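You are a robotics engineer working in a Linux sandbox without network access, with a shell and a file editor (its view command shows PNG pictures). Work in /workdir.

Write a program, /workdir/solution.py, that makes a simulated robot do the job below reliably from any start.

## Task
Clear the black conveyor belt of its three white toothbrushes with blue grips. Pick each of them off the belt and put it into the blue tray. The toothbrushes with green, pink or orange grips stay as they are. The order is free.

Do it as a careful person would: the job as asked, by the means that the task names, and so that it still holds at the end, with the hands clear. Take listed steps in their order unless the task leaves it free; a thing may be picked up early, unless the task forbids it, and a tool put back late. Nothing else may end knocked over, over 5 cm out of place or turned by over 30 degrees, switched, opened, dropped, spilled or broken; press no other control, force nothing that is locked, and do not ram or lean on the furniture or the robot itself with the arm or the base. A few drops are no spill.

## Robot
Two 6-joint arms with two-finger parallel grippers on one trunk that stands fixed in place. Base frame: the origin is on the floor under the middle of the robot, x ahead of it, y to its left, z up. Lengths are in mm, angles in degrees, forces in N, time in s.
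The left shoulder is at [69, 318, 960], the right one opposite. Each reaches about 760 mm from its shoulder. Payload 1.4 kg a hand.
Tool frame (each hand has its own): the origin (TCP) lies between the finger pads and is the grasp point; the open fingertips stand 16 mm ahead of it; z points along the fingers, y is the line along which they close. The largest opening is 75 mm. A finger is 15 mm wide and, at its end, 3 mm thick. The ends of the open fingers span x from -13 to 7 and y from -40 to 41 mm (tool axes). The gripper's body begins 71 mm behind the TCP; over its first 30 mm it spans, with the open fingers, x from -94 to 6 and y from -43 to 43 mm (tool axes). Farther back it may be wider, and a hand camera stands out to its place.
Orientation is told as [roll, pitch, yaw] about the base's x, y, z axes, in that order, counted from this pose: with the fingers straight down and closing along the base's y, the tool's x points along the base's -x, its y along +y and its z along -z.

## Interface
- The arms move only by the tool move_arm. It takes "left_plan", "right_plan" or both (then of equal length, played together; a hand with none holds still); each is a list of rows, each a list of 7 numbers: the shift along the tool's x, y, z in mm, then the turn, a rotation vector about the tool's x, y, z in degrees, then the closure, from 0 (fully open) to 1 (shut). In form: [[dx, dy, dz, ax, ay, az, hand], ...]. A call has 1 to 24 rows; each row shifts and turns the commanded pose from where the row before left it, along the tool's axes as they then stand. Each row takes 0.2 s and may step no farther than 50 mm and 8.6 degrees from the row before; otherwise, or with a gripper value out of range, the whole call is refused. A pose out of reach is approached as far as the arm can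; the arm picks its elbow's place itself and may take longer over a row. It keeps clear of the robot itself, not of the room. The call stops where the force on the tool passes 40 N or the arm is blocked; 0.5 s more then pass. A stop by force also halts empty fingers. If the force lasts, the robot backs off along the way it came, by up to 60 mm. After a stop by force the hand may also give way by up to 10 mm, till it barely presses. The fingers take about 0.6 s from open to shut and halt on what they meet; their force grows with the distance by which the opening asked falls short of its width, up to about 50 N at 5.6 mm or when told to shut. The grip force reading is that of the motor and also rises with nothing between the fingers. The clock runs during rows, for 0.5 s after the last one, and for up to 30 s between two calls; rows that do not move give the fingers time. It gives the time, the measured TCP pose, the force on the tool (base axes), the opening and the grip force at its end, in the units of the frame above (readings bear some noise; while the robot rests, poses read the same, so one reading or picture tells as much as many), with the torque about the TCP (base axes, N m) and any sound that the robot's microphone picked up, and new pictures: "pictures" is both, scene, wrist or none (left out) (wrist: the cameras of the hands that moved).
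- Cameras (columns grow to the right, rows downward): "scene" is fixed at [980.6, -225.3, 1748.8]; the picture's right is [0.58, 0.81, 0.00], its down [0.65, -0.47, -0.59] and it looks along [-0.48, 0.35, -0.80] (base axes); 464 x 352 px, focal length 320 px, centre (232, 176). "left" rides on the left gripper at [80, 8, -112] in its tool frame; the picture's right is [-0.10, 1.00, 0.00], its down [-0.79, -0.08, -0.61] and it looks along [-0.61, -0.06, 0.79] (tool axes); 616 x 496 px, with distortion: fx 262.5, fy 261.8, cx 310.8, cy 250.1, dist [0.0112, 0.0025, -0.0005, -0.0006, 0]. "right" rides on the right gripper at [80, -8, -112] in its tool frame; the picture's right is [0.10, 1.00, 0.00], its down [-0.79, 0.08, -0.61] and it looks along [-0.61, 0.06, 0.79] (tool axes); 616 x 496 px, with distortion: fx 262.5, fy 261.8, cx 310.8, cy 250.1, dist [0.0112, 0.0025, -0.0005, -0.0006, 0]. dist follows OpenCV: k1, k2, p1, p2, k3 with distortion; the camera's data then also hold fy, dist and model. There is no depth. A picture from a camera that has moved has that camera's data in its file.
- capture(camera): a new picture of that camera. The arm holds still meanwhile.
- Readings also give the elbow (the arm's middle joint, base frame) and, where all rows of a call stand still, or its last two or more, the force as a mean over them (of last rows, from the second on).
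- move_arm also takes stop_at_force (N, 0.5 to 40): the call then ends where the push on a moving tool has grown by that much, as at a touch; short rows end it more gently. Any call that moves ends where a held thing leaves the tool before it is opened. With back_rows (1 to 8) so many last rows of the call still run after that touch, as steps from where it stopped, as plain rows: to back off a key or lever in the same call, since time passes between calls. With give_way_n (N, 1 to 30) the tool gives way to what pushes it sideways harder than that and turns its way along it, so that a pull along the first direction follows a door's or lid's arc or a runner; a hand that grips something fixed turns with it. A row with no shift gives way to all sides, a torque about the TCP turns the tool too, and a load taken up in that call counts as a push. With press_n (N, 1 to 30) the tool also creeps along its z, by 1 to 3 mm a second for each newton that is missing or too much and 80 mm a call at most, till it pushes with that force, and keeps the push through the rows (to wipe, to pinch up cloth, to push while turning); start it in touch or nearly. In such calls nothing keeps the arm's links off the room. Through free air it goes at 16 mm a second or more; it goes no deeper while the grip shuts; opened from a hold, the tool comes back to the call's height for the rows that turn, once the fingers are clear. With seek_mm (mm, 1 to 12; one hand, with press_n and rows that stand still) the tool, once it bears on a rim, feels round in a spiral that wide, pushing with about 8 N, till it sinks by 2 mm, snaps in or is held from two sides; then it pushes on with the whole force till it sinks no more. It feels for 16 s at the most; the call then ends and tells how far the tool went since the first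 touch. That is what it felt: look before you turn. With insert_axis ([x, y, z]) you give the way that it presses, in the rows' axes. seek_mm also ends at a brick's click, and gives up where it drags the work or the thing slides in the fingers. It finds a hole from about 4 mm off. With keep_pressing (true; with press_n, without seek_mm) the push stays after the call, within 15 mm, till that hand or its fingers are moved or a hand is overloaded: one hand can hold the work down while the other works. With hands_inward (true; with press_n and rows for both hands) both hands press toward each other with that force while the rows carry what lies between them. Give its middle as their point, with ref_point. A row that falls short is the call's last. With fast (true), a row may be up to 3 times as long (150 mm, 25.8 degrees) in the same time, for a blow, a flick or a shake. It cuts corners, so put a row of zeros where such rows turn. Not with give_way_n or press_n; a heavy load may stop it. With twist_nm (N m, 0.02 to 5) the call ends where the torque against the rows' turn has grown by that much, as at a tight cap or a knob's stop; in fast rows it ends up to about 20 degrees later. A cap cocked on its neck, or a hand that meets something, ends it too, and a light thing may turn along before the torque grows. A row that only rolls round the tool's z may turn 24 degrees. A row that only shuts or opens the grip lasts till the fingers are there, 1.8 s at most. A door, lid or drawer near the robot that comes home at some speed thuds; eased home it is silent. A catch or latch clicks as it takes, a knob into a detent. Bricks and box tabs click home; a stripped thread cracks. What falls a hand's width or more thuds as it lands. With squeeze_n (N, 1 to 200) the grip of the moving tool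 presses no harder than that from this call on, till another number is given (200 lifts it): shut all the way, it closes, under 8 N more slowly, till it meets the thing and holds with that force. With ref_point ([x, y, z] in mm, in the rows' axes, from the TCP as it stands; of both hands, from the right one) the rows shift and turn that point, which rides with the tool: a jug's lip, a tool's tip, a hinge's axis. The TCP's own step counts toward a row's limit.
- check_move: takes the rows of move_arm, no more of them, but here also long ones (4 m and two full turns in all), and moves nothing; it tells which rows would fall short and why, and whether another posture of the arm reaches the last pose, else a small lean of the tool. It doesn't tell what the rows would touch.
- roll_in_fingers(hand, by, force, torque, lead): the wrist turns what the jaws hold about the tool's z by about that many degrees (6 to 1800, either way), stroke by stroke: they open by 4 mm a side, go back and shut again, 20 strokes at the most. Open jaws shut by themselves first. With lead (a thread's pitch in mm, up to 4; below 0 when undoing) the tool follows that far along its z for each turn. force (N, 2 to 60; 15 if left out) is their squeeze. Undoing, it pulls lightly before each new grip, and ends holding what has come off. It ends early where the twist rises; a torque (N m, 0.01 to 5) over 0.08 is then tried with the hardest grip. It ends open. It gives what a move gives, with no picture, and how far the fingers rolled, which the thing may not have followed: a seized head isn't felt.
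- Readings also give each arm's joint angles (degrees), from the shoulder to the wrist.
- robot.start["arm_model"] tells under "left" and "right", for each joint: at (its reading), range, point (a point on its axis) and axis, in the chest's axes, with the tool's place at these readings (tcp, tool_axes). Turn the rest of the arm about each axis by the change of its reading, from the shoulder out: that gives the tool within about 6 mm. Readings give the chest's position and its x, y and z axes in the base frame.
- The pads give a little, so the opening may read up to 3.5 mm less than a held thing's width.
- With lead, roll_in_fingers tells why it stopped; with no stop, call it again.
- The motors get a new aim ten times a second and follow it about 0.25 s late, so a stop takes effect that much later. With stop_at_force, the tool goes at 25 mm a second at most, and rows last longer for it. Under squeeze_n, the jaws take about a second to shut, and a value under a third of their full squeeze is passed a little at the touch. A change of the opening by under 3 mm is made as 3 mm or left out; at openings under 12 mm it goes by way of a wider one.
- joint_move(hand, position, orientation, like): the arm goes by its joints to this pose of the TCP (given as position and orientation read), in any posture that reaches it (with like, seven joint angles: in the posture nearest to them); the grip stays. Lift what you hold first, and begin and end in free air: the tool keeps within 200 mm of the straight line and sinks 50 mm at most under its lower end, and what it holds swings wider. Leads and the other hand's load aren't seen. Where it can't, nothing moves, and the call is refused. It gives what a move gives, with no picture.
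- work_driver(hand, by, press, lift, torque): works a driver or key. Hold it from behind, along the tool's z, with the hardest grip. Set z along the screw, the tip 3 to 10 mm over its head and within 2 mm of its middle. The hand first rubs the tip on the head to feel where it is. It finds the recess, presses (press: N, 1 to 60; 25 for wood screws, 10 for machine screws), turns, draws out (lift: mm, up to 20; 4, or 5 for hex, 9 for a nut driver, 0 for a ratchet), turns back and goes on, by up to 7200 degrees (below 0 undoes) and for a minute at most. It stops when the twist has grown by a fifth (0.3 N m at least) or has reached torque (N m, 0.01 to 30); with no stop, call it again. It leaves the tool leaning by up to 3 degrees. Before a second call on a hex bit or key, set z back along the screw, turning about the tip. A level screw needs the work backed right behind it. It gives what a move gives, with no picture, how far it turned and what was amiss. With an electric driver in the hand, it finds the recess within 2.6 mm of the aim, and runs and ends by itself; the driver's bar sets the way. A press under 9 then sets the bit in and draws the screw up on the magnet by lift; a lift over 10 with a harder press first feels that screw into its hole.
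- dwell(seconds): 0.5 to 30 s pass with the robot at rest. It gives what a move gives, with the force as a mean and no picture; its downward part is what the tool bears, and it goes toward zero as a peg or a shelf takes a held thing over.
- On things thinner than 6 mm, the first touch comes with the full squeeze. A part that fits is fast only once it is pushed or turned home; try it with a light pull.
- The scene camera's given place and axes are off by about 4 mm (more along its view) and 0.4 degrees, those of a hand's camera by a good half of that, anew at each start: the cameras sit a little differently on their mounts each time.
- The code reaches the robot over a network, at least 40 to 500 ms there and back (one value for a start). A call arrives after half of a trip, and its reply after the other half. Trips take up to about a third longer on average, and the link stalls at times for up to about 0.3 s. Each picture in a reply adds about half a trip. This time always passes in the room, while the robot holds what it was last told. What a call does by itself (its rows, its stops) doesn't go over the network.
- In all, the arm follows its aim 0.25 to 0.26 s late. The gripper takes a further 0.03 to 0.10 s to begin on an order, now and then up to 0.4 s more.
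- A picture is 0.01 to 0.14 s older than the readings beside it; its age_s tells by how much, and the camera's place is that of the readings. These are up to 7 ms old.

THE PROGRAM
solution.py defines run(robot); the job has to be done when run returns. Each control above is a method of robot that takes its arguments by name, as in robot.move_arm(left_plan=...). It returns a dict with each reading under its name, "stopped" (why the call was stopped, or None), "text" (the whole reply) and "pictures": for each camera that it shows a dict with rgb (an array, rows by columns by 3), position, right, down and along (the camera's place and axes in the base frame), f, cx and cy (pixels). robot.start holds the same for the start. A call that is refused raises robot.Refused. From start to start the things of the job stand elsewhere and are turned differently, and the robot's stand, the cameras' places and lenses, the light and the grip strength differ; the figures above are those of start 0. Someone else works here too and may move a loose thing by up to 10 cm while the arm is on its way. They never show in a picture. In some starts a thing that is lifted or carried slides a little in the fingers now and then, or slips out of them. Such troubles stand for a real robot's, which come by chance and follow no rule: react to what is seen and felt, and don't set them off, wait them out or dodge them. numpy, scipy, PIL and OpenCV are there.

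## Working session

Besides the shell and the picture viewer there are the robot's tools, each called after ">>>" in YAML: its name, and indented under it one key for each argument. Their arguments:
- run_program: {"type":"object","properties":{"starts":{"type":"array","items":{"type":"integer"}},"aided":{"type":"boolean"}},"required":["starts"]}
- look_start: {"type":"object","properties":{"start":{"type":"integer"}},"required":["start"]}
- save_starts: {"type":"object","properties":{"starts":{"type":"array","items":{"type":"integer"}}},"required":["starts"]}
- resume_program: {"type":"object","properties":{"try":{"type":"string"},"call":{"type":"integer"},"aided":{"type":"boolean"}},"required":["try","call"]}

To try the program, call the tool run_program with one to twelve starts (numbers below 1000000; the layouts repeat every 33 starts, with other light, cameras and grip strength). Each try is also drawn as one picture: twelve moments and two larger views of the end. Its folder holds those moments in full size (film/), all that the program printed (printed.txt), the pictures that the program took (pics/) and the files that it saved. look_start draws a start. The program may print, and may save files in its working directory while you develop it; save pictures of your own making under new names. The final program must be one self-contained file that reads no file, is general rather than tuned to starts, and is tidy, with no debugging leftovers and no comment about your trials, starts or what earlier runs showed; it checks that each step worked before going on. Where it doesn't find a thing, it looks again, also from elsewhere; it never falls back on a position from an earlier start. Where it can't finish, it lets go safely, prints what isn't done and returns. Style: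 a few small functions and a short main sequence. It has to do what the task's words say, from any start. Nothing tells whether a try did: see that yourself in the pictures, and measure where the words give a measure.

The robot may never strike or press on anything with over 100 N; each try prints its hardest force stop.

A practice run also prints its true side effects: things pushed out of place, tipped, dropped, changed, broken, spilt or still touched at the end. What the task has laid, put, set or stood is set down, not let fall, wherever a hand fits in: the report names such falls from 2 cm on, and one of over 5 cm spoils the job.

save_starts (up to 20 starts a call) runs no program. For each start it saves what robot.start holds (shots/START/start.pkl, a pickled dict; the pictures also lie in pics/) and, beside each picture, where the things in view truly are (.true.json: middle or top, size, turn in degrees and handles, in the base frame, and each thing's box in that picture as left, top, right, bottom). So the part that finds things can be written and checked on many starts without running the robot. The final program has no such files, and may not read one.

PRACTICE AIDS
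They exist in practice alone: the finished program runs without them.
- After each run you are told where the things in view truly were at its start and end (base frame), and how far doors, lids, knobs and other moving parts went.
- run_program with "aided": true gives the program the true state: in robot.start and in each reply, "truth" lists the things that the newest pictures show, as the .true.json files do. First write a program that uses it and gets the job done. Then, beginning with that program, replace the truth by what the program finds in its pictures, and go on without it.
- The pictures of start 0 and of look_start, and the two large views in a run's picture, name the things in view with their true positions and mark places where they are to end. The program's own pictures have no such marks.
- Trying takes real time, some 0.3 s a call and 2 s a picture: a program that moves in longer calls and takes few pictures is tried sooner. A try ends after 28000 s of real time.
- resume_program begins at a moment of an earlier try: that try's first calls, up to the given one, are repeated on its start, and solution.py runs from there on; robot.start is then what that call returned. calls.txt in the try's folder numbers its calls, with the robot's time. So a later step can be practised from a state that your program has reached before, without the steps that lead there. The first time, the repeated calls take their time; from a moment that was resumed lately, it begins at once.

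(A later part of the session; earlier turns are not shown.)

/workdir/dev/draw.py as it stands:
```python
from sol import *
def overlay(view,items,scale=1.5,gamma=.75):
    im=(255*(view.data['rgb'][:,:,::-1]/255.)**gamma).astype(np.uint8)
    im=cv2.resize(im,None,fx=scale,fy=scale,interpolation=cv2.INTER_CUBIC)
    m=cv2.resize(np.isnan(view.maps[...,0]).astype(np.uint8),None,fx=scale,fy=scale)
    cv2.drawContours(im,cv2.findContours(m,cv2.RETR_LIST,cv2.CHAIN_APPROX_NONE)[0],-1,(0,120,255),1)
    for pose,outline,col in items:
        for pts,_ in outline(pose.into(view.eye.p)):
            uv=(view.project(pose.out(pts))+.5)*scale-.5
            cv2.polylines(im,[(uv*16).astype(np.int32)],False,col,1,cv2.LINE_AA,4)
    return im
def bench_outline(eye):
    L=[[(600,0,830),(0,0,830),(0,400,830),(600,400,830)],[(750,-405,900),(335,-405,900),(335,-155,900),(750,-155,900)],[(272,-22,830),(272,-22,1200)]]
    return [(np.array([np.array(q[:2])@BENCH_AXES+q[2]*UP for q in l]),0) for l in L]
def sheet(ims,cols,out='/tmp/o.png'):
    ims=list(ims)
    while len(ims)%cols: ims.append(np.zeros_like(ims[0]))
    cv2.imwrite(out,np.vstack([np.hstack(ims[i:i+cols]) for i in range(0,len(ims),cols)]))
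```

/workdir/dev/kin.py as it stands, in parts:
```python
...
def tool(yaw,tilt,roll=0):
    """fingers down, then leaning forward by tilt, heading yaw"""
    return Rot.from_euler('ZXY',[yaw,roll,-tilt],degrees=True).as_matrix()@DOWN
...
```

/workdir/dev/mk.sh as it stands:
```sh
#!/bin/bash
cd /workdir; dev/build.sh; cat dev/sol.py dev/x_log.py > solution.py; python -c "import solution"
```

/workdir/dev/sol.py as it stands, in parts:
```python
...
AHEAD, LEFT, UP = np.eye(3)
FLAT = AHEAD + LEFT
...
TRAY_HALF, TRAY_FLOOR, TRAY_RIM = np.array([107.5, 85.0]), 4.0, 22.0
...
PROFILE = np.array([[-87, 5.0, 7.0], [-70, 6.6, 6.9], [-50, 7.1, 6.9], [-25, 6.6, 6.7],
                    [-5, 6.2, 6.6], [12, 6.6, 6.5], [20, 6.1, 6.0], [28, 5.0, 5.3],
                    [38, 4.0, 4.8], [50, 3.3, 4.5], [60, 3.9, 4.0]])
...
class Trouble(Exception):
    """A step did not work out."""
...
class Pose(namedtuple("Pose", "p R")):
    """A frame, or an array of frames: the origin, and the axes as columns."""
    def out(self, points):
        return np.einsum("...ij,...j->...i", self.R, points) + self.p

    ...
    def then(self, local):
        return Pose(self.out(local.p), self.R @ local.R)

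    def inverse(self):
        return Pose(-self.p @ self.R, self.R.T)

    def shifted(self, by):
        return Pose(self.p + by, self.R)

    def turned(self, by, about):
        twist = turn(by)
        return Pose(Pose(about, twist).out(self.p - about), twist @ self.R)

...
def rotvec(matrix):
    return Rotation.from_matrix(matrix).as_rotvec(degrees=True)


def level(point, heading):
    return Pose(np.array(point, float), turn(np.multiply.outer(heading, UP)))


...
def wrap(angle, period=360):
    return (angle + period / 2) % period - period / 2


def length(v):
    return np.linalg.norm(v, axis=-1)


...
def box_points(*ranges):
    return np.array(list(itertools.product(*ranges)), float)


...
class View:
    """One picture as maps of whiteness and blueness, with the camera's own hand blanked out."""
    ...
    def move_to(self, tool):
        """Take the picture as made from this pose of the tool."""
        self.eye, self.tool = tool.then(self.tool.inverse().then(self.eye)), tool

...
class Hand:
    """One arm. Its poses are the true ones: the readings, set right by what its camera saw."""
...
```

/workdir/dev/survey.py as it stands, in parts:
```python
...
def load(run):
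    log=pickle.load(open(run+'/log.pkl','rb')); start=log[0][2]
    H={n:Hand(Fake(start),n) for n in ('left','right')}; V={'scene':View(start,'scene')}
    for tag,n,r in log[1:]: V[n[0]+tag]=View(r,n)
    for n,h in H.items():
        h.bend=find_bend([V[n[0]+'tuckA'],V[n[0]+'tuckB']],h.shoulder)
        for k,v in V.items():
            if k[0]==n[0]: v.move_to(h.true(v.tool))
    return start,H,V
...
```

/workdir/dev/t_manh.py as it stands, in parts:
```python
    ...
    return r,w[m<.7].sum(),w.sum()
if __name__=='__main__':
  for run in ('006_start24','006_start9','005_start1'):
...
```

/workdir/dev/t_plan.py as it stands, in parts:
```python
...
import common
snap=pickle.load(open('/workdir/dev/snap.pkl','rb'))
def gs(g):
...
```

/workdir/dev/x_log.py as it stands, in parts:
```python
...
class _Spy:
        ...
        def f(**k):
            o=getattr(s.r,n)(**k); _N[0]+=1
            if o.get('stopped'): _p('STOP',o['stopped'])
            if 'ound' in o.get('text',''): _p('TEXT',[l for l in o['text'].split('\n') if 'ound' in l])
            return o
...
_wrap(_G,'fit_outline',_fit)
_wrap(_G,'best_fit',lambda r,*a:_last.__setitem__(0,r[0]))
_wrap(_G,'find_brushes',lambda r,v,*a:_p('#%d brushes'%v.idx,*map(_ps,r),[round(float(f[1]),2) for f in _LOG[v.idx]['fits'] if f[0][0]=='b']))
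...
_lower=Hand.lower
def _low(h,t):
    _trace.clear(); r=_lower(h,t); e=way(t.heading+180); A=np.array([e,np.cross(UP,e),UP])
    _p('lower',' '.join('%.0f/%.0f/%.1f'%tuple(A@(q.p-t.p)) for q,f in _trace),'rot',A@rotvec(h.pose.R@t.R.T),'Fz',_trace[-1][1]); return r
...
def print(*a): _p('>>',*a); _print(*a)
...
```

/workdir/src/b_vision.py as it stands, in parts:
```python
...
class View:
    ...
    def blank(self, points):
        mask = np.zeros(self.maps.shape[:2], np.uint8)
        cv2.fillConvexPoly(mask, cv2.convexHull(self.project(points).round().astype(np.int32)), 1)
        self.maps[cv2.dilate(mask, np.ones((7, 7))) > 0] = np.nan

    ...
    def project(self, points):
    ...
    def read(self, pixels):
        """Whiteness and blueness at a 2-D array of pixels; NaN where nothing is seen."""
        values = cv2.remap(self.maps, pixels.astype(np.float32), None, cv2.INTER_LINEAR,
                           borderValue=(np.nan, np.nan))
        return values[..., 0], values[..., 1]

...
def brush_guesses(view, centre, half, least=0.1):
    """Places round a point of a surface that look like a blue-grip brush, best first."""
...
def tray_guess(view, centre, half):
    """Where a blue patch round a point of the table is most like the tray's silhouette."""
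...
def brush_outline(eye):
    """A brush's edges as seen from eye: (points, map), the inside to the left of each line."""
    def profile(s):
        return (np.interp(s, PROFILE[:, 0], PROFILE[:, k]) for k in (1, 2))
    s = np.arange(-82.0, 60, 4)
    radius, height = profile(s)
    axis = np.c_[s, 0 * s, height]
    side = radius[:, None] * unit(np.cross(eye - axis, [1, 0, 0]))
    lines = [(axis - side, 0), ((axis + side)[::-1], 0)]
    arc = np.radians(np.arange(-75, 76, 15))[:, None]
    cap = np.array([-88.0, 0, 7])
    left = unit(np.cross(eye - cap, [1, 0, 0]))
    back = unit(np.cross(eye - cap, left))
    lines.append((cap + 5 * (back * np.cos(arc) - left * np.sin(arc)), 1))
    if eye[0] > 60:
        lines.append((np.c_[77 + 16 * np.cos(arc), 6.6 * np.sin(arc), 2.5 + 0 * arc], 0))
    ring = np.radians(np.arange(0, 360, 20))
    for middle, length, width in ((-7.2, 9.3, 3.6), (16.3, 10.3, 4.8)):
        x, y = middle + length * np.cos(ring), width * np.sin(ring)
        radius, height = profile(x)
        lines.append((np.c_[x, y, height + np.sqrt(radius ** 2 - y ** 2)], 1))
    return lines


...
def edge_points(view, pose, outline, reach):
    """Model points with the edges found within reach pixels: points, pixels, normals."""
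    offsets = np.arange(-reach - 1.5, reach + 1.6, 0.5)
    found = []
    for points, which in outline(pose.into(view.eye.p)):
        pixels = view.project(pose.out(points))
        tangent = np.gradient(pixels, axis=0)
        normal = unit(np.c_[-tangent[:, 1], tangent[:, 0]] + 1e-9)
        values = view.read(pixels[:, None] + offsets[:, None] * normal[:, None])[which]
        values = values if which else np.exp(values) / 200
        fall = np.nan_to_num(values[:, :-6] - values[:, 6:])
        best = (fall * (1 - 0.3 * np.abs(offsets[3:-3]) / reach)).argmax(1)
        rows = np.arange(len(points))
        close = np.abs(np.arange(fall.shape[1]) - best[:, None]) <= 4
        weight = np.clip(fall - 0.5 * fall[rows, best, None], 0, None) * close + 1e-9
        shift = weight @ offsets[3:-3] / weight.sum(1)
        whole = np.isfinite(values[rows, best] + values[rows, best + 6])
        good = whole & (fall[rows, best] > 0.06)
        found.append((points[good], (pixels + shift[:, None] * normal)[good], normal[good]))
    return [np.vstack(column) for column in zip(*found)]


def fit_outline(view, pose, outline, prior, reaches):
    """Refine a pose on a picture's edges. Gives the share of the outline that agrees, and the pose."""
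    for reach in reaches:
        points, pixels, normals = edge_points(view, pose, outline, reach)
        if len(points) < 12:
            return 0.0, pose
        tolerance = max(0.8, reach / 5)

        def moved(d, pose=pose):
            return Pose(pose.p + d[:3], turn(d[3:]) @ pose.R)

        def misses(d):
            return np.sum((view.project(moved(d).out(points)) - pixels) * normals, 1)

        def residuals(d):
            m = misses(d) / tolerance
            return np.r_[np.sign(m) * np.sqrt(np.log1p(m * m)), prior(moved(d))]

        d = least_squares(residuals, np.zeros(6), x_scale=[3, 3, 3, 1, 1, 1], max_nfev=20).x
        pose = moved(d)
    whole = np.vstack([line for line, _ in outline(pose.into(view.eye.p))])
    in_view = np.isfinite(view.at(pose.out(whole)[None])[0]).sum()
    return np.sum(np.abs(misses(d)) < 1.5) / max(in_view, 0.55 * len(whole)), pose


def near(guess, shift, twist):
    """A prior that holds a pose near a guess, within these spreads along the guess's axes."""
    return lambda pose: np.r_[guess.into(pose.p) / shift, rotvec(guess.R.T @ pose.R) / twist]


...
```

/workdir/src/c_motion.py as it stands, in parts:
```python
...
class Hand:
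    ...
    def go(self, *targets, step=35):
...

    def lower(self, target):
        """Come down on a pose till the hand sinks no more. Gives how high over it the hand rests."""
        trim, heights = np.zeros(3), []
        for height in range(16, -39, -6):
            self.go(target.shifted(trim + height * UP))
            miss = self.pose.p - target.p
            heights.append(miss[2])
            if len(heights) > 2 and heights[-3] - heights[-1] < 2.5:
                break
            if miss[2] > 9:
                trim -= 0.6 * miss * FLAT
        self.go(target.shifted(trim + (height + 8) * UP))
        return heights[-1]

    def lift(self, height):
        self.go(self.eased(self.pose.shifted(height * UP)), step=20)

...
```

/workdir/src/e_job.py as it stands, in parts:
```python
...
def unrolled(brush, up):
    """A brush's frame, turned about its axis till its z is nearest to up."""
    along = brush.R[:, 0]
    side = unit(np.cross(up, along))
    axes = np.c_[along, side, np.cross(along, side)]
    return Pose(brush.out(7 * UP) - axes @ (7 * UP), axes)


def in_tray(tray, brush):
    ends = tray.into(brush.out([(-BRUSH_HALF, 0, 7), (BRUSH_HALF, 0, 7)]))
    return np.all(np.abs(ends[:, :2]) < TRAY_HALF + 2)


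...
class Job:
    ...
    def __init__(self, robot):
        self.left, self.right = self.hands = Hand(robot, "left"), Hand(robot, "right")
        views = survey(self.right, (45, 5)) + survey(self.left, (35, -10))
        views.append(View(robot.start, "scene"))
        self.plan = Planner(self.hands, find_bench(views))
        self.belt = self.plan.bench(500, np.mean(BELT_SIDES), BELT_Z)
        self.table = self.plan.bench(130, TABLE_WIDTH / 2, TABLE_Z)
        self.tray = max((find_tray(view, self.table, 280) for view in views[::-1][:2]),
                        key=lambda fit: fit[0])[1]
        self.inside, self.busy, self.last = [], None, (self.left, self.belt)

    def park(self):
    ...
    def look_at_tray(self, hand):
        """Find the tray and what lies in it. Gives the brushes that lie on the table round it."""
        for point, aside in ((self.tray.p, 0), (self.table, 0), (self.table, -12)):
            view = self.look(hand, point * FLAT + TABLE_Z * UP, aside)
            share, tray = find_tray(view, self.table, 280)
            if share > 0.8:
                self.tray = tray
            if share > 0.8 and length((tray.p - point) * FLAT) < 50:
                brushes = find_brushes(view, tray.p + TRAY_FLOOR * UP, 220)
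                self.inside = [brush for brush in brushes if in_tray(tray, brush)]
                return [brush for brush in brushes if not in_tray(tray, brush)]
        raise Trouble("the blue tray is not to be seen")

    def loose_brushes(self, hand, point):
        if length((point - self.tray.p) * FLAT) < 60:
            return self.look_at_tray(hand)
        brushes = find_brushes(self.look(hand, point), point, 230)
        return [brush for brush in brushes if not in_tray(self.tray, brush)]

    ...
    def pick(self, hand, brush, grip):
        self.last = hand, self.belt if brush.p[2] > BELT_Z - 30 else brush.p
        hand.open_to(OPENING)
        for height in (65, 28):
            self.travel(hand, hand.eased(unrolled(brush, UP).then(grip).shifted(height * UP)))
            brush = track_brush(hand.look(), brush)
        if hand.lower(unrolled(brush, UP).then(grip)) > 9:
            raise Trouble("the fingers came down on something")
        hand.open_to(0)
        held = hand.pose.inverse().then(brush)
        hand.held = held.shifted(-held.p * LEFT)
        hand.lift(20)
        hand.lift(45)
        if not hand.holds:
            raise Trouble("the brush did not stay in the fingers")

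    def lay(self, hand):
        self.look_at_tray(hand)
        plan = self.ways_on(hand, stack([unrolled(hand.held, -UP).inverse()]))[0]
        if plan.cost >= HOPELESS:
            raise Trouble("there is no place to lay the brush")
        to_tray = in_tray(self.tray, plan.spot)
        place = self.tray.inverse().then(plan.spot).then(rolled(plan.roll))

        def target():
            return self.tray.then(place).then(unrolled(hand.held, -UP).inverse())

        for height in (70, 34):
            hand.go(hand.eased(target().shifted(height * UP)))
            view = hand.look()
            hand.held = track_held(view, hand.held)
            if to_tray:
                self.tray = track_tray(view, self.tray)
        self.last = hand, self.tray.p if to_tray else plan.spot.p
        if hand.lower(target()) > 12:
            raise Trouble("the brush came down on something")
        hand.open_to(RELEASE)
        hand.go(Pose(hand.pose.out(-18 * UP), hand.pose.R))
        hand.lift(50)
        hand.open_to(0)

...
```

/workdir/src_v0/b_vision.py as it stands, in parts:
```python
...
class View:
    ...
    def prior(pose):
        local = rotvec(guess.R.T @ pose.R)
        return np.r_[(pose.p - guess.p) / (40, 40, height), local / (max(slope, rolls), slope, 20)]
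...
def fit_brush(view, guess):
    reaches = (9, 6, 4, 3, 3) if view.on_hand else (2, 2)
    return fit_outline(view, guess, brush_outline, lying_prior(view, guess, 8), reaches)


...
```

```bash
cd /workdir; cat runs/011_start6/trace.txt
```

```text
[6] bend [-0.2  0.5 -0.7]
[13] bend [ 0.7  0.5 -3. ]
[14] #s tray 0.72 (515,23,830 h147 p0 r-0)
[14] #3 tray 1.00 (508,22,821 h146 p1 r0)
[16] #4 brushes (378,639,899 h50 p1 r3) (484,613,901 h38 p0 r-1) (553,558,901 h41 p0 r-4) [0.97, 0.96, 0.95, 0.25, 0.25, 0.34, 0.58, 0.32]
[16] choose left (378,639,899 h50 p1 r3) grip(-24,0,17 t20 r0)
[19] #5 track 0.96 [ 2.6  3.1 -0.9] (377,643,899 h50 p2 r0)
[21] #6 track 0.95 [ 0.2 -0.5  0.3] (378,643,899 h50 p2 r-0)
[27] lower -0/-1/15.8 -1/-0/9.3 0/-0/5.9 1/-0/4.2 1/0/3.9 0/-0/4.4 rot [-0.  -0.4 -0.3] Fz 1.4
[28] width 11.8
[33] #7 held 0.87 grip(-25,4,27 t16 r-7)
[33] #7 tray 1.00 (504,24,824 h147 p0 r0)
[33] #7 brushes [0.87, 0.24, 0.24, 0.14, 0.45, 0.08, 0.18, 0.23, 0.17]
[33] lay 0.3 (0,-17,4 h-180 p0 r0) roll 0
[35] #8 held 0.79 grip(-27,4,29 t15 r-8)
[35] #8 ttray 0.99 [ 3.4 -1.5  2.1] (502,27,826 h146 p1 r-1)
[37] #9 held 0.86 grip(-27,4,29 t15 r-6)
[37] #9 ttray 0.99 [ 0.2 -0.   0.5] (502,27,827 h146 p1 r-1)
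[47] lower -1/-2/19.9 -1/-2/12.8 -0/-1/7.7 2/-1/4.2 3/-1/0.2 3/-1/-4.5 4/-1/-7.3 5/-0/-7.6 7/-0/-8.6 7/-0/-8.2 rot [-0.4 -2.1 -0.1] Fz 4.1
[53] #10 tray 1.00 (504,21,825 h146 p0 r0)
[53] #10 brushes (520,31,823 h-34 p4 r4) [0.93, 0.24, 0.41, 0.14, 0.11, 0.18, 0.27, 0.14]
[55] #11 brushes (482,614,901 h38 p0 r-1) (551,560,901 h41 p-0 r-5) [0.96, 0.96, 0.17, 0.62, 0.32, 0.35, 0.64, 0.18]
[55] choose left (482,614,901 h38 p0 r-1) grip(-25,0,17 t25 r0)
[58] #12 track 0.96 [ 5.6 -0.7 -2.7] (487,617,898 h38 p1 r-1)
[60] #13 track 0.96 [ 0.1 -0.4  0.4] (488,617,899 h38 p1 r-1)
[66] lower -1/-1/10.5 -1/-1/6.4 0/-1/4.0 0/-1/3.8 0/-1/3.5 -0/-1/3.9 rot [-0.1 -0.2 -0.4] Fz 0.8
[67] width 11.8
[72] #14 held 0.84 grip(-30,2,28 t21 r-3)
[72] #14 tray 1.00 (504,23,824 h147 p0 r0)
[72] #14 brushes (520,34,823 h-34 p4 r3) [0.84, 0.71, 0.82, 0.44, 0.47, 0.9, 0.2, 0.24, 0.14, 0.25, 0.61, 0.13, 0.13]
[72] lay 0.1 (0,17,4 h180 p-0 r-0) roll 0
[74] #15 held 0.83 grip(-32,4,30 t20 r-5)
[74] #15 ttray 1.00 [-0.5  2.7  2.1] (503,20,827 h146 p1 r0)
[76] #16 held 0.78 grip(-31,3,29 t21 r-3)
[76] #16 ttray 0.97 [2.8 0.  0.4] (501,22,827 h146 p0 r-1)
[85] lower -2/2/7.5 -1/1/4.6 2/1/2.5 2/1/-0.6 4/0/-2.6 6/1/-5.0 9/0/-6.1 10/1/-6.7 10/1/-6.4 rot [-0.2 -2.7  0. ] Fz 3.6
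[91] #17 tray 0.99 (505,23,825 h147 p0 r1)
[91] #17 brushes (521,34,823 h-34 p4 r3) (504,3,823 h-34 p5 r1) [0.88, 0.92, 0.18, 0.26, 0.14, 0.21, 0.13, 0.14]
[93] #18 brushes (552,560,901 h41 p0 r-5) [0.97, 0.18, 0.32, 0.3, 0.55, 0.14, 0.28, 0.35]
[93] choose left (552,560,901 h41 p0 r-5) grip(-26,0,17 t30 r0)
[96] #19 track 0.96 [ 5.5 -6.  -2.7] (560,559,899 h41 p1 r-3)
[98] #20 track 0.96 [-0.  -0.1 -0.5] (560,559,898 h41 p1 r-2)
[104] lower 0/1/18.5 -1/-0/11.5 0/-0/5.3 0/-0/4.4 0/-0/4.0 -0/-0/4.4 rot [-0.2 -0.1 -0.3] Fz 0.2
[105] width 11.8
[110] #21 held 0.75 grip(-32,3,27 t28 r-4)
[110] #21 tray 1.00 (505,23,824 h147 p0 r0)
[110] #21 brushes (520,34,823 h-34 p4 r-2) [0.73, 0.66, 0.75, 0.73, 0.29, 0.91, 0.25, 0.18, 0.27, 0.25, 0.18, 0.14, 0.25]
[110] lay 0.1 (0,17,4 h180 p-0 r-0) roll 0
[112] #22 held 0.75 grip(-33,5,28 t27 r-7)
[112] #22 ttray 1.00 [0.2 4.4 2.3] (502,19,826 h146 p0 r-0)
[114] #23 held 0.67 grip(-33,4,27 t27 r-7)
[114] #23 ttray 0.97 [1.1 0.2 0. ] (501,20,827 h146 p0 r-0)
[122] lower 1/-0/23.5 0/-0/16.8 4/-0/14.6 7/-1/11.5 7/-1/7.1 7/-0/6.2 8/0/4.9 8/-1/5.5 rot [-0.4 -4.  -0. ] Fz 3.7
[128] #24 tray 1.00 (506,22,825 h147 p0 r1)
[128] #24 brushes (522,33,824 h-34 p4 r3) [0.91, 0.17, 0.58, 0.18, 0.25, 0.12, 0.39, 0.12]
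[130] #25 brushes [0.17, 0.32, 0.31, 0.18, 0.4, 0.24, 0.15, 0.39]
[131] >> 1 of 3 brushes lie in the tray
```

```bash
cd /workdir; cat > dev/logs.py <<'E'
import sys,time,glob,pickle; sys.path.insert(0,'/workdir/dev')
from draw import *
import sol
np.set_printoptions(precision=1,suppress=True,linewidth=200,formatter={'float':lambda v:'%5.1f'%v})
class Fake:
    def __init__(s,start): s.start=start
_c={}
def log(run):
    run=glob.glob('/workdir/runs/*%s'%run)[-1] if not run.startswith('/') else run
    if run not in _c: _c.clear(); _c[run]=pickle.load(open(run+'/log.pkl','rb'))
    return _c[run]
def view(run,i):
    start,L=log(run); l=L[i]; h=Hand(Fake(start),l['hand']); h.bend=l['bend']; h.reading=l['reading']
    v=View(l['reading'],l['hand']); v.move_to(h.pose); v.log=l; return v
def ps(p): return 'None' if p is None else '(%.0f,%.0f,%.0f h%.0f p%.1f r%.0f)'%(*p.p,p.heading,np.degrees(np.arcsin(p.R[2,0])),np.degrees(np.arctan2(p.R[2,1],p.R[2,2])))
if __name__=='__main__':
    run=sys.argv[1]; sc=float(sys.argv[2]); cols=int(sys.argv[3]); ims=[]
    for i in map(int,sys.argv[4:]):
        v=view(run,i)
        items=[(Pose(*f[3]),getattr(sol,f[0]),(0,255,0) if f[1]>.68 else (0,0,255)) for f in v.log['fits'] if f[1]>.5 and sc>0]
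        im=overlay(v,items,abs(sc),.9); cv2.putText(im,'#%d'%i,(5,20),0,.7,(0,255,255),2); ims.append(im)
    sheet(ims,cols)
E
python dev/logs.py 011_start6 1 3 10 14 17 21 23 24
```

```text
(no output)
```

View /tmp/o.png

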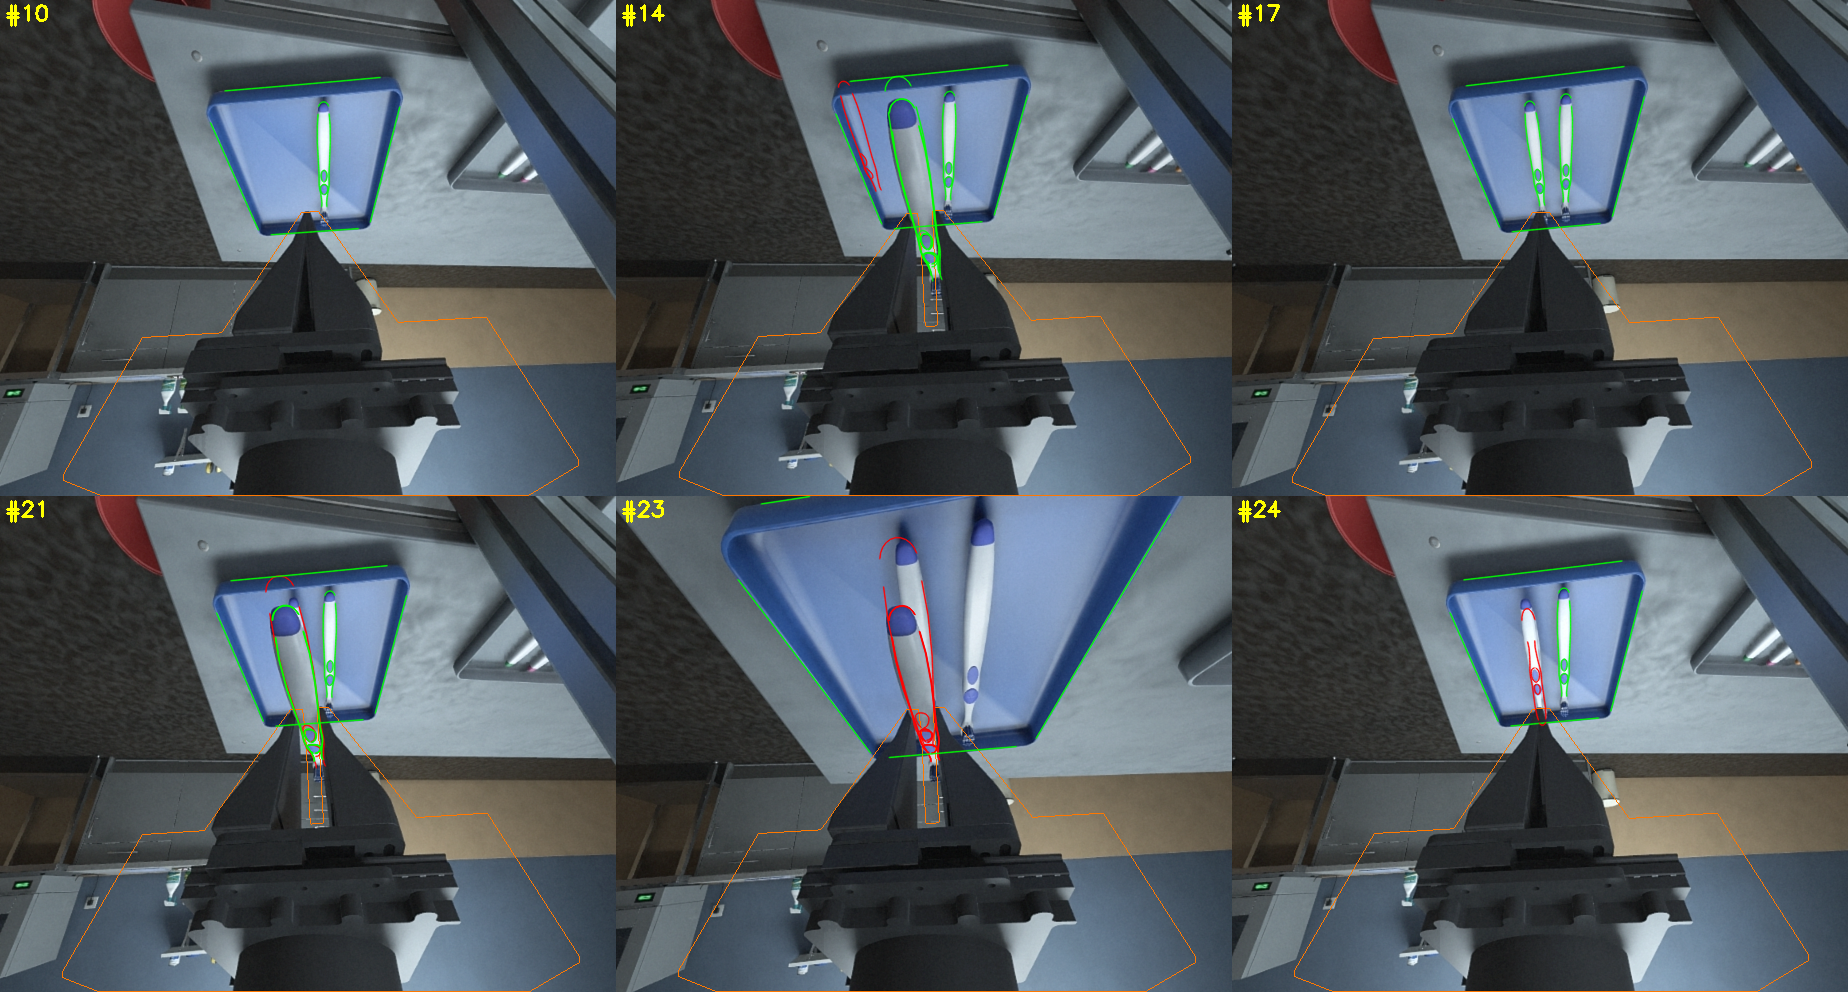

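```bash
cd /workdir; cat > dev/t_ortho.py <<'E'
from logs import *
ims=[]
for i in (5,6,13,20,10,23):
    v=view('011_start6',i); f=max((f for f in v.log['fits'] if f[0][0]=='b'),key=lambda f:f[1]); P=Pose(*f[3])
    xs=np.arange(-105,105,.125); ys=np.arange(-15,15,.125); X,Y=np.meshgrid(xs,ys)
    r=np.interp(X,PROFILE[:,0],PROFILE[:,1]); h=np.interp(X,PROFILE[:,0],PROFILE[:,2])
    Z=h+np.sqrt(np.clip(r*r-Y*Y,0,None))
    im=cv2.remap(v.data['rgb'],v.project(P.out(np.dstack([X,Y,Z]))).astype(np.float32),None,cv2.INTER_CUBIC)[:,:,::-1].copy()
    for s in range(-100,101,10): cv2.line(im,(int((s+105)*8),0),(int((s+105)*8),25 if s%50 else 50),(0,255,255),1)
    for sg in (1,-1): cv2.polylines(im,[np.c_[(xs+105)*8,(sg*r[0]+15)*8].astype(np.int32)],False,(0,0,255),1)
    ims.append(im)
sheet(ims,1)
E
python dev/t_ortho.py
```

```text
(no output)
```

View /tmp/o.png

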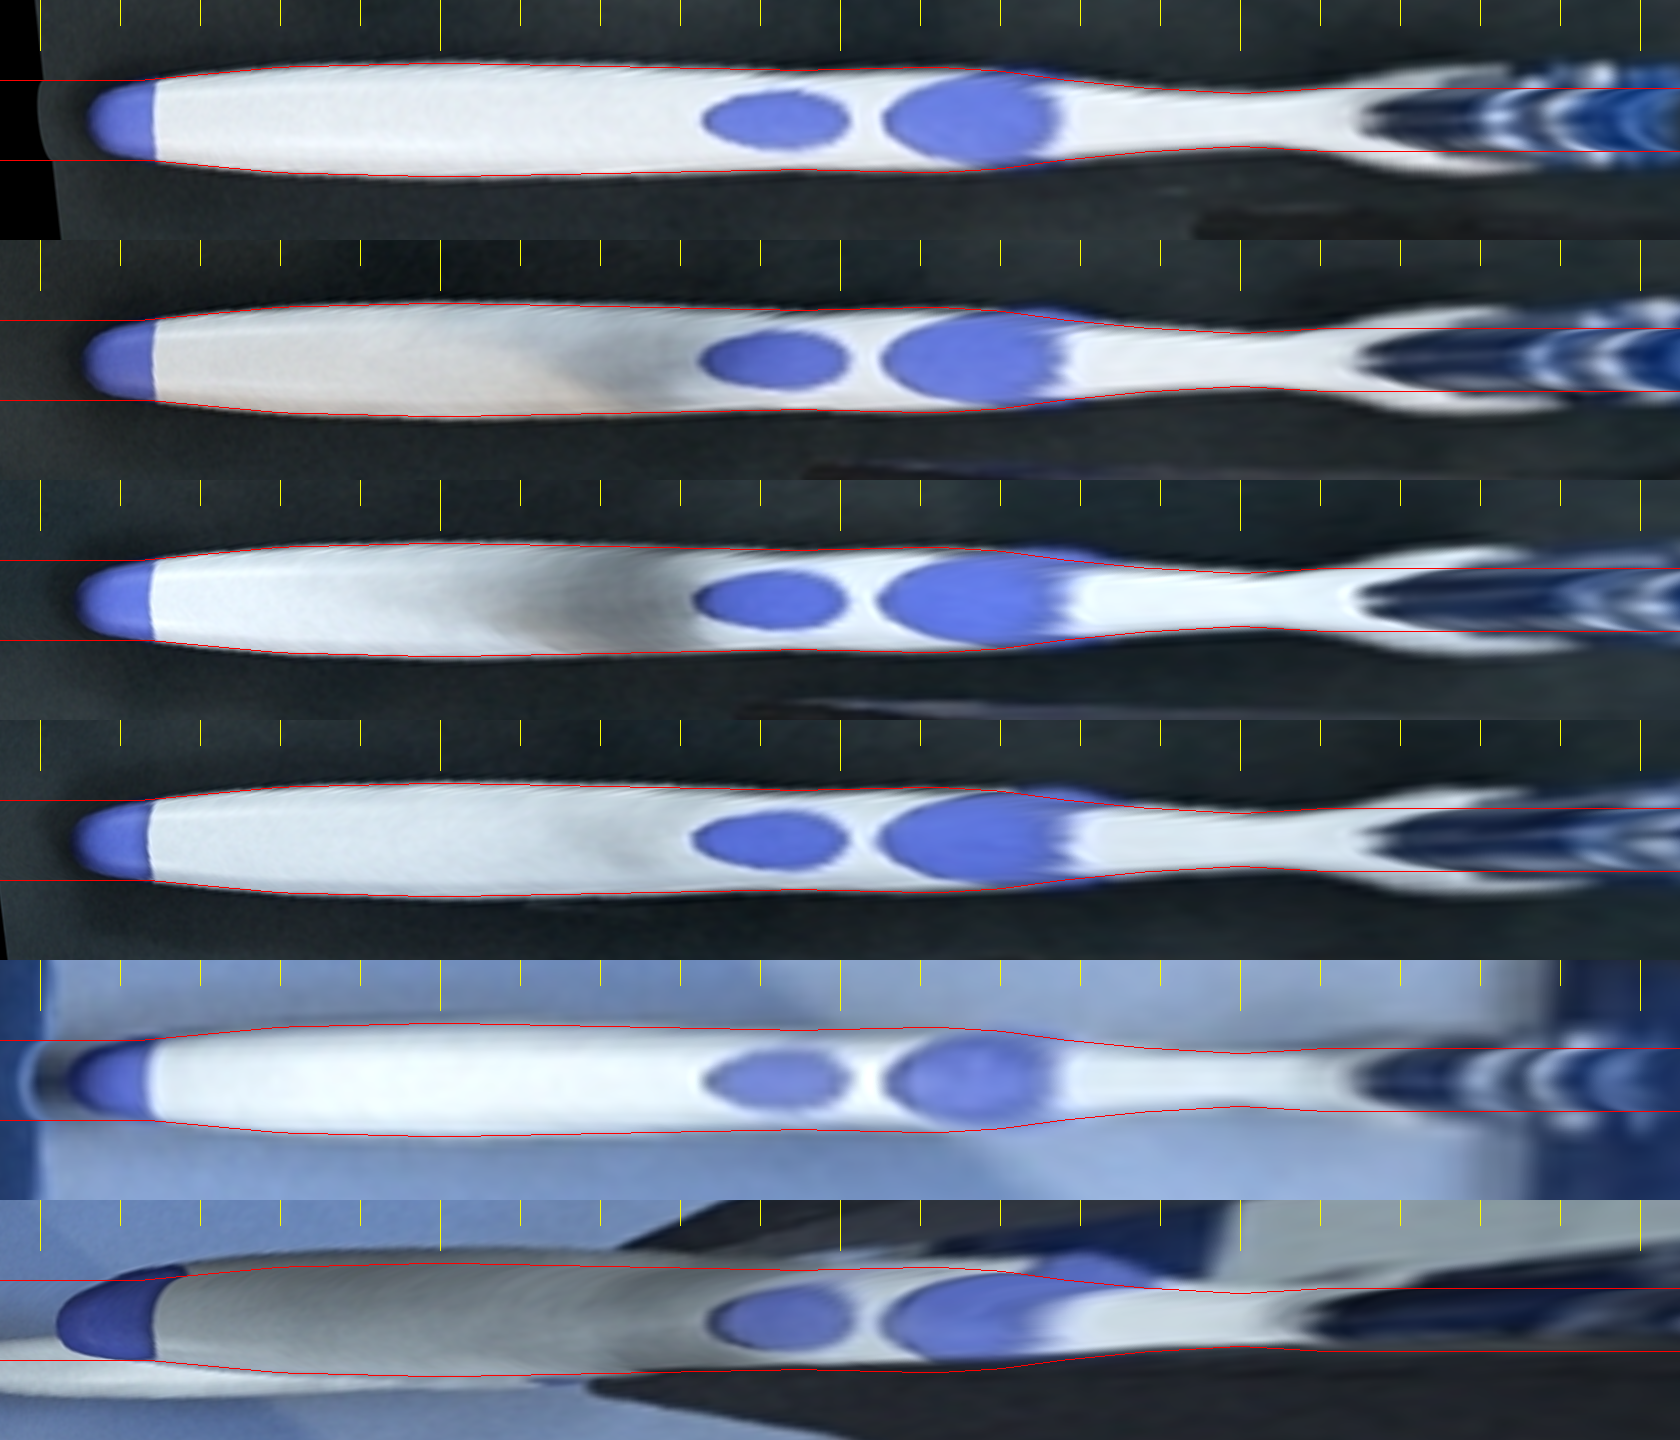

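```bash
cd /workdir; python - <<'E'
s=open('src/b_vision.py').read()
s=s.replace('''        values = view.read(pixels[:, None] + offsets[:, None] * normal[:, None])[which]
        values = values if which else np.exp(values) / 200
''','''        white, blue = view.read(pixels[:, None] + offsets[:, None] * normal[:, None])
        values = blue if is_blue else np.exp(white) / 200 - blue
''').replace("for points, which in outline(","for points, is_blue in outline(")
s=s.replace('''    if eye[0] > 60:
''','''    seam = 0.8 * arc - np.arctan2(-eye[1], eye[2] - 7)
    lines.append((np.c_[-85.8 + 0 * arc, 5.1 * np.sin(seam), 7 + 5.1 * np.cos(seam)], 1))
    if eye[0] > 60:
''')
s=s.replace('''def fit_outline(view, pose, outline, prior, reaches):
    """Refine a pose on a picture's edges. Gives the share of the outline that agrees, and the pose."""
''','''def fit_outline(view, guess, outline, spreads, reaches):
    """Refine a pose on a picture's edges, trusting it to the spreads of its shifts and turns.

    Gives the share of the outline that agrees with the picture, and the pose.
    """
    pose = guess
''')
s=s.replace('''            m = misses(d) / tolerance
            return np.r_[np.sign(m) * np.sqrt(np.log1p(m * m)), prior(moved(d))]
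''','''            m, change = misses(d) / tolerance, guess.inverse().then(moved(d))
            return np.r_[np.sign(m) * np.sqrt(np.log1p(m * m)),
                         np.r_[change.p, rotvec(change.R)] / spreads]
''')
a=s.index('def near(')
s=s[:a]+'''def fit_brush(view, guesses, spreads):
    """Fit a brush from one guess after another until a fit is good."""
    best = (0.0, guesses[0])
    for guess in guesses:
        fit = fit_outline(view, guess, brush_outline, spreads, (8, 5, 3, 3))
        best = max(best, fit, key=lambda f: f[0])
        if best[0] > 0.85:
            break
    return best


def nudged(pose, along, across):
    shifts = sorted(box_points(along, across, [0]), key=length)
    return [Pose(pose.out(shift), pose.R) for shift in shifts]


def find_brushes(view, centre, half, height_spread):
    """The blue-grip brushes that lie round a point of a surface."""
    brushes = []
    for _, guess in brush_guesses(view, centre, half)[:8]:
        share, pose = fit_brush(view, [guess], (30, 30, height_spread, 10, 0.7, 15))
        if share > 0.68 and not any(length(pose.p - other.p) < 10 for other in brushes):
            brushes.append(pose)
    return brushes


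def track_brush(view, brush):
    guesses = nudged(brush, (0, -10, 10), (0, -6, 6, -12, 12))
    share, pose = fit_brush(view, guesses, (12, 12, 4, 10, 0.7, 8))
    if share < 0.65:
        raise Trouble("the brush is no longer where it lay")
    return pose


def track_held(view, held):
    """The pose in the tool frame of the brush in the fingers, which is then blanked out."""
    brush, spreads = view.tool.then(held), (10, 2.5, 0.1, 10, 0.1, 1)
    share, pose = fit_brush(view, [brush], spreads)
    if share < 0.8:
        pinch, hinge = view.tool.out(12 * UP), view.tool.R[:, 1]
        guesses = [guess.turned(pitch * hinge, pinch) for pitch in (0, -10, 10, -20, 20)
                   for guess in nudged(brush, (0, -8, 8, -16, 16), [0])]
        slid_share, slid = fit_brush(view, guesses, spreads)
        if slid_share > share + 0.1:
            share, pose = slid_share, slid
    brush = pose if share > 0.3 else brush
    view.blank(brush.out(box_points((-96, 96), (-9, 9), (-2, 20))))
    return view.tool.inverse().then(brush)


def find_tray(view, centre, half):
    """The tray round a point of the table: the share of its outline that fits, and its pose."""
    height, slope, reaches = (10, 3, (20, 12, 6, 3)) if view.on_hand else (0.5, 0.3, (5, 3, 2))
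    return fit_outline(view, tray_guess(view, centre, half), tray_outline,
                       (40, 40, height, slope, slope, 20), reaches)


def track_tray(view, tray):
    share, pose = fit_outline(view, tray, tray_outline, (6, 6, 4, 1, 1, 2), (22, 12, 6, 3))
    if share < 0.45:
        raise Trouble("the tray is no longer where it stood")
    return pose
'''
open('src/b_vision.py','w').write(s)

s=open('src/c_motion.py').read()
a=s.index('    def lower('); b=s.index('    def lift(')
s=s[:a]+'''    def lower(self, target, enough):
        """Come down on a pose till the hand is low enough or sinks no more. Gives its height over it."""
        trim, heights = np.zeros(3), []
        for height in range(17, -39, -5):
            self.go(target.shifted(trim + height * UP))
            miss = self.pose.p - target.p
            heights.append(miss[2])
            if miss[2] < enough:
                break
            if len(heights) > 2 and heights[-3] - heights[-1] < 2:
                self.go(target.shifted(trim + (height + 7) * UP))
                break
            if miss[2] > 9:
                trim -= 0.6 * miss * FLAT
        return heights[-1]

'''+s[b:]
open('src/c_motion.py','w').write(s)

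s=open('src/e_job.py').read()
s=s.replace("self.inside, self.busy, self.last = [], None, (self.left, self.belt)\n","""self.contents, self.busy, self.last = [], None, (self.left, self.belt)

    @property
    def inside(self):
        return [self.tray.then(brush) for brush in self.contents]
""")
a=s.index('            if share > 0.8:\n'); b=s.index('        raise Trouble("the blue tray is not')
s=s[:a]+'''            if share < 0.8:
                continue
            flipped = abs(wrap(tray.heading - self.tray.heading)) > 90
            self.tray = tray = tray.then(level((0, 0, 0), 180 * flipped))
            if length((tray.p - point) * FLAT) > 50:
                return self.look_at_tray(hand)
            if hand.holds:
                return []
            brushes = find_brushes(view, tray.p + TRAY_FLOOR * UP, 220, 1)
            self.contents = [tray.inverse().then(brush) for brush in brushes if in_tray(tray, brush)]
            return [brush for brush in brushes if not in_tray(tray, brush)]
'''+s[b:]
s=s.replace("point, 230)","point, 230, 8)")
s=s.replace("hand.lower(unrolled(brush, UP).then(grip)) > 9","hand.lower(unrolled(brush, UP).then(grip), -12) > 10")
s=s.replace("hand.lower(target()) > 12","hand.lower(target(), 3) > 14")
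open('src/e_job.py','w').write(s)
E
sed -i "s/_wrap(_G,'best_fit'/_wrap(_G,'fit_brush'/; s/def _low(h,t):/def _low(h,t,*a):/; s/r=_lower(h,t);/r=_lower(h,t,*a);/" dev/x_log.py; dev/mk.sh
cat > dev/t_re.py <<'E'
from logs import *
run='011_start6'
for i in (10,17,24):
    v=view(run,i); t=[Pose(*f[3]) for f in v.log['fits'] if f[0][0]=='t'][0]
    for _,g in brush_guesses(v,t.p+4*UP,220)[:4]:
        q,p=fit_brush(v,[g],(30,30,1,10,.7,15)); print(i,'%.2f %.2f'%(_,q),ps(t.inverse().then(p)))
for k,ii in ((6,(7,8,9)),(13,(14,15,16)),(20,(21,22,23))):
    v=view(run,k); b=track_brush(v,Pose(*v.log['fits'][-1][3])); print('lying',ps(b))
    for i in ii:
        v=view(run,i); h=Pose(*view(run,ii[0]).log['held']); t0=time.time(); q,p=fit_brush(v,[v.tool.then(h)],(10,2.5,.1,10,.1,1)); r=track_held(v,h); d=h.inverse().then(r); print(i,'%.2f'%q,d.p,rotvec(d.R),'%.1f'%(time.time()-t0))
E
python dev/t_re.py
```

```text
10 0.54 0.92 (-0,-17,4 h179 p2.0 r-0)
10 0.34 0.23 (152,57,3 h-100 p0.7 r7)
10 0.22 0.35 (-21,-19,4 h-0 p-1.0 r-6)
10 0.20 0.17 (116,129,3 h170 p-0.0 r-5)
17 0.54 0.91 (-0,-17,4 h179 p1.8 r-0)
17 0.50 0.92 (-3,17,4 h179 p2.0 r-1)
17 0.47 0.18 (114,-17,4 h-176 p0.5 r7)
17 0.38 0.31 (151,54,3 h-100 p0.7 r8)
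24 0.55 0.91 (-0,-17,5 h179 p1.9 r-1)
24 0.53 0.18 (113,-22,4 h175 p0.5 r11)
24 0.47 0.43 (-19,17,5 h-0 p-1.4 r-6)
24 0.40 0.17 (113,-17,4 h-176 p0.2 r1)
lying (378,643,899 h50 p1.9 r0)
7 0.77 [ -1.2  -0.9  -0.0] [ -2.7  -0.0   0.1] 2.2
8 0.83 [ -1.1  -1.0  -0.0] [ -4.7  -0.0   0.3] 0.2
9 0.79 [ -1.0  -1.3  -0.0] [ -3.7  -0.0   0.0] 2.3
lying (488,617,899 h38 p1.8 r-1)
14 0.82 [ -0.5  -0.7  -0.0] [ -3.3  -0.0   0.5] 0.2
15 0.81 [ -0.2   0.0  -0.0] [  6.6  -0.0   0.4] 0.2
16 0.80 [ -0.3  -0.3  -0.0] [  5.6  -0.0   0.3] 0.2
lying (561,559,898 h41 p2.1 r-2)
21 0.72 [ -0.1  -1.1  -0.0] [ -1.4  -0.0   0.7] 2.2
22 0.75 [ -0.1  -0.7  -0.0] [ -1.0  -0.0   0.7] 2.2
23 0.65 [ -0.5  -0.0  -0.0] [  6.5   0.0   0.3] 2.2
```

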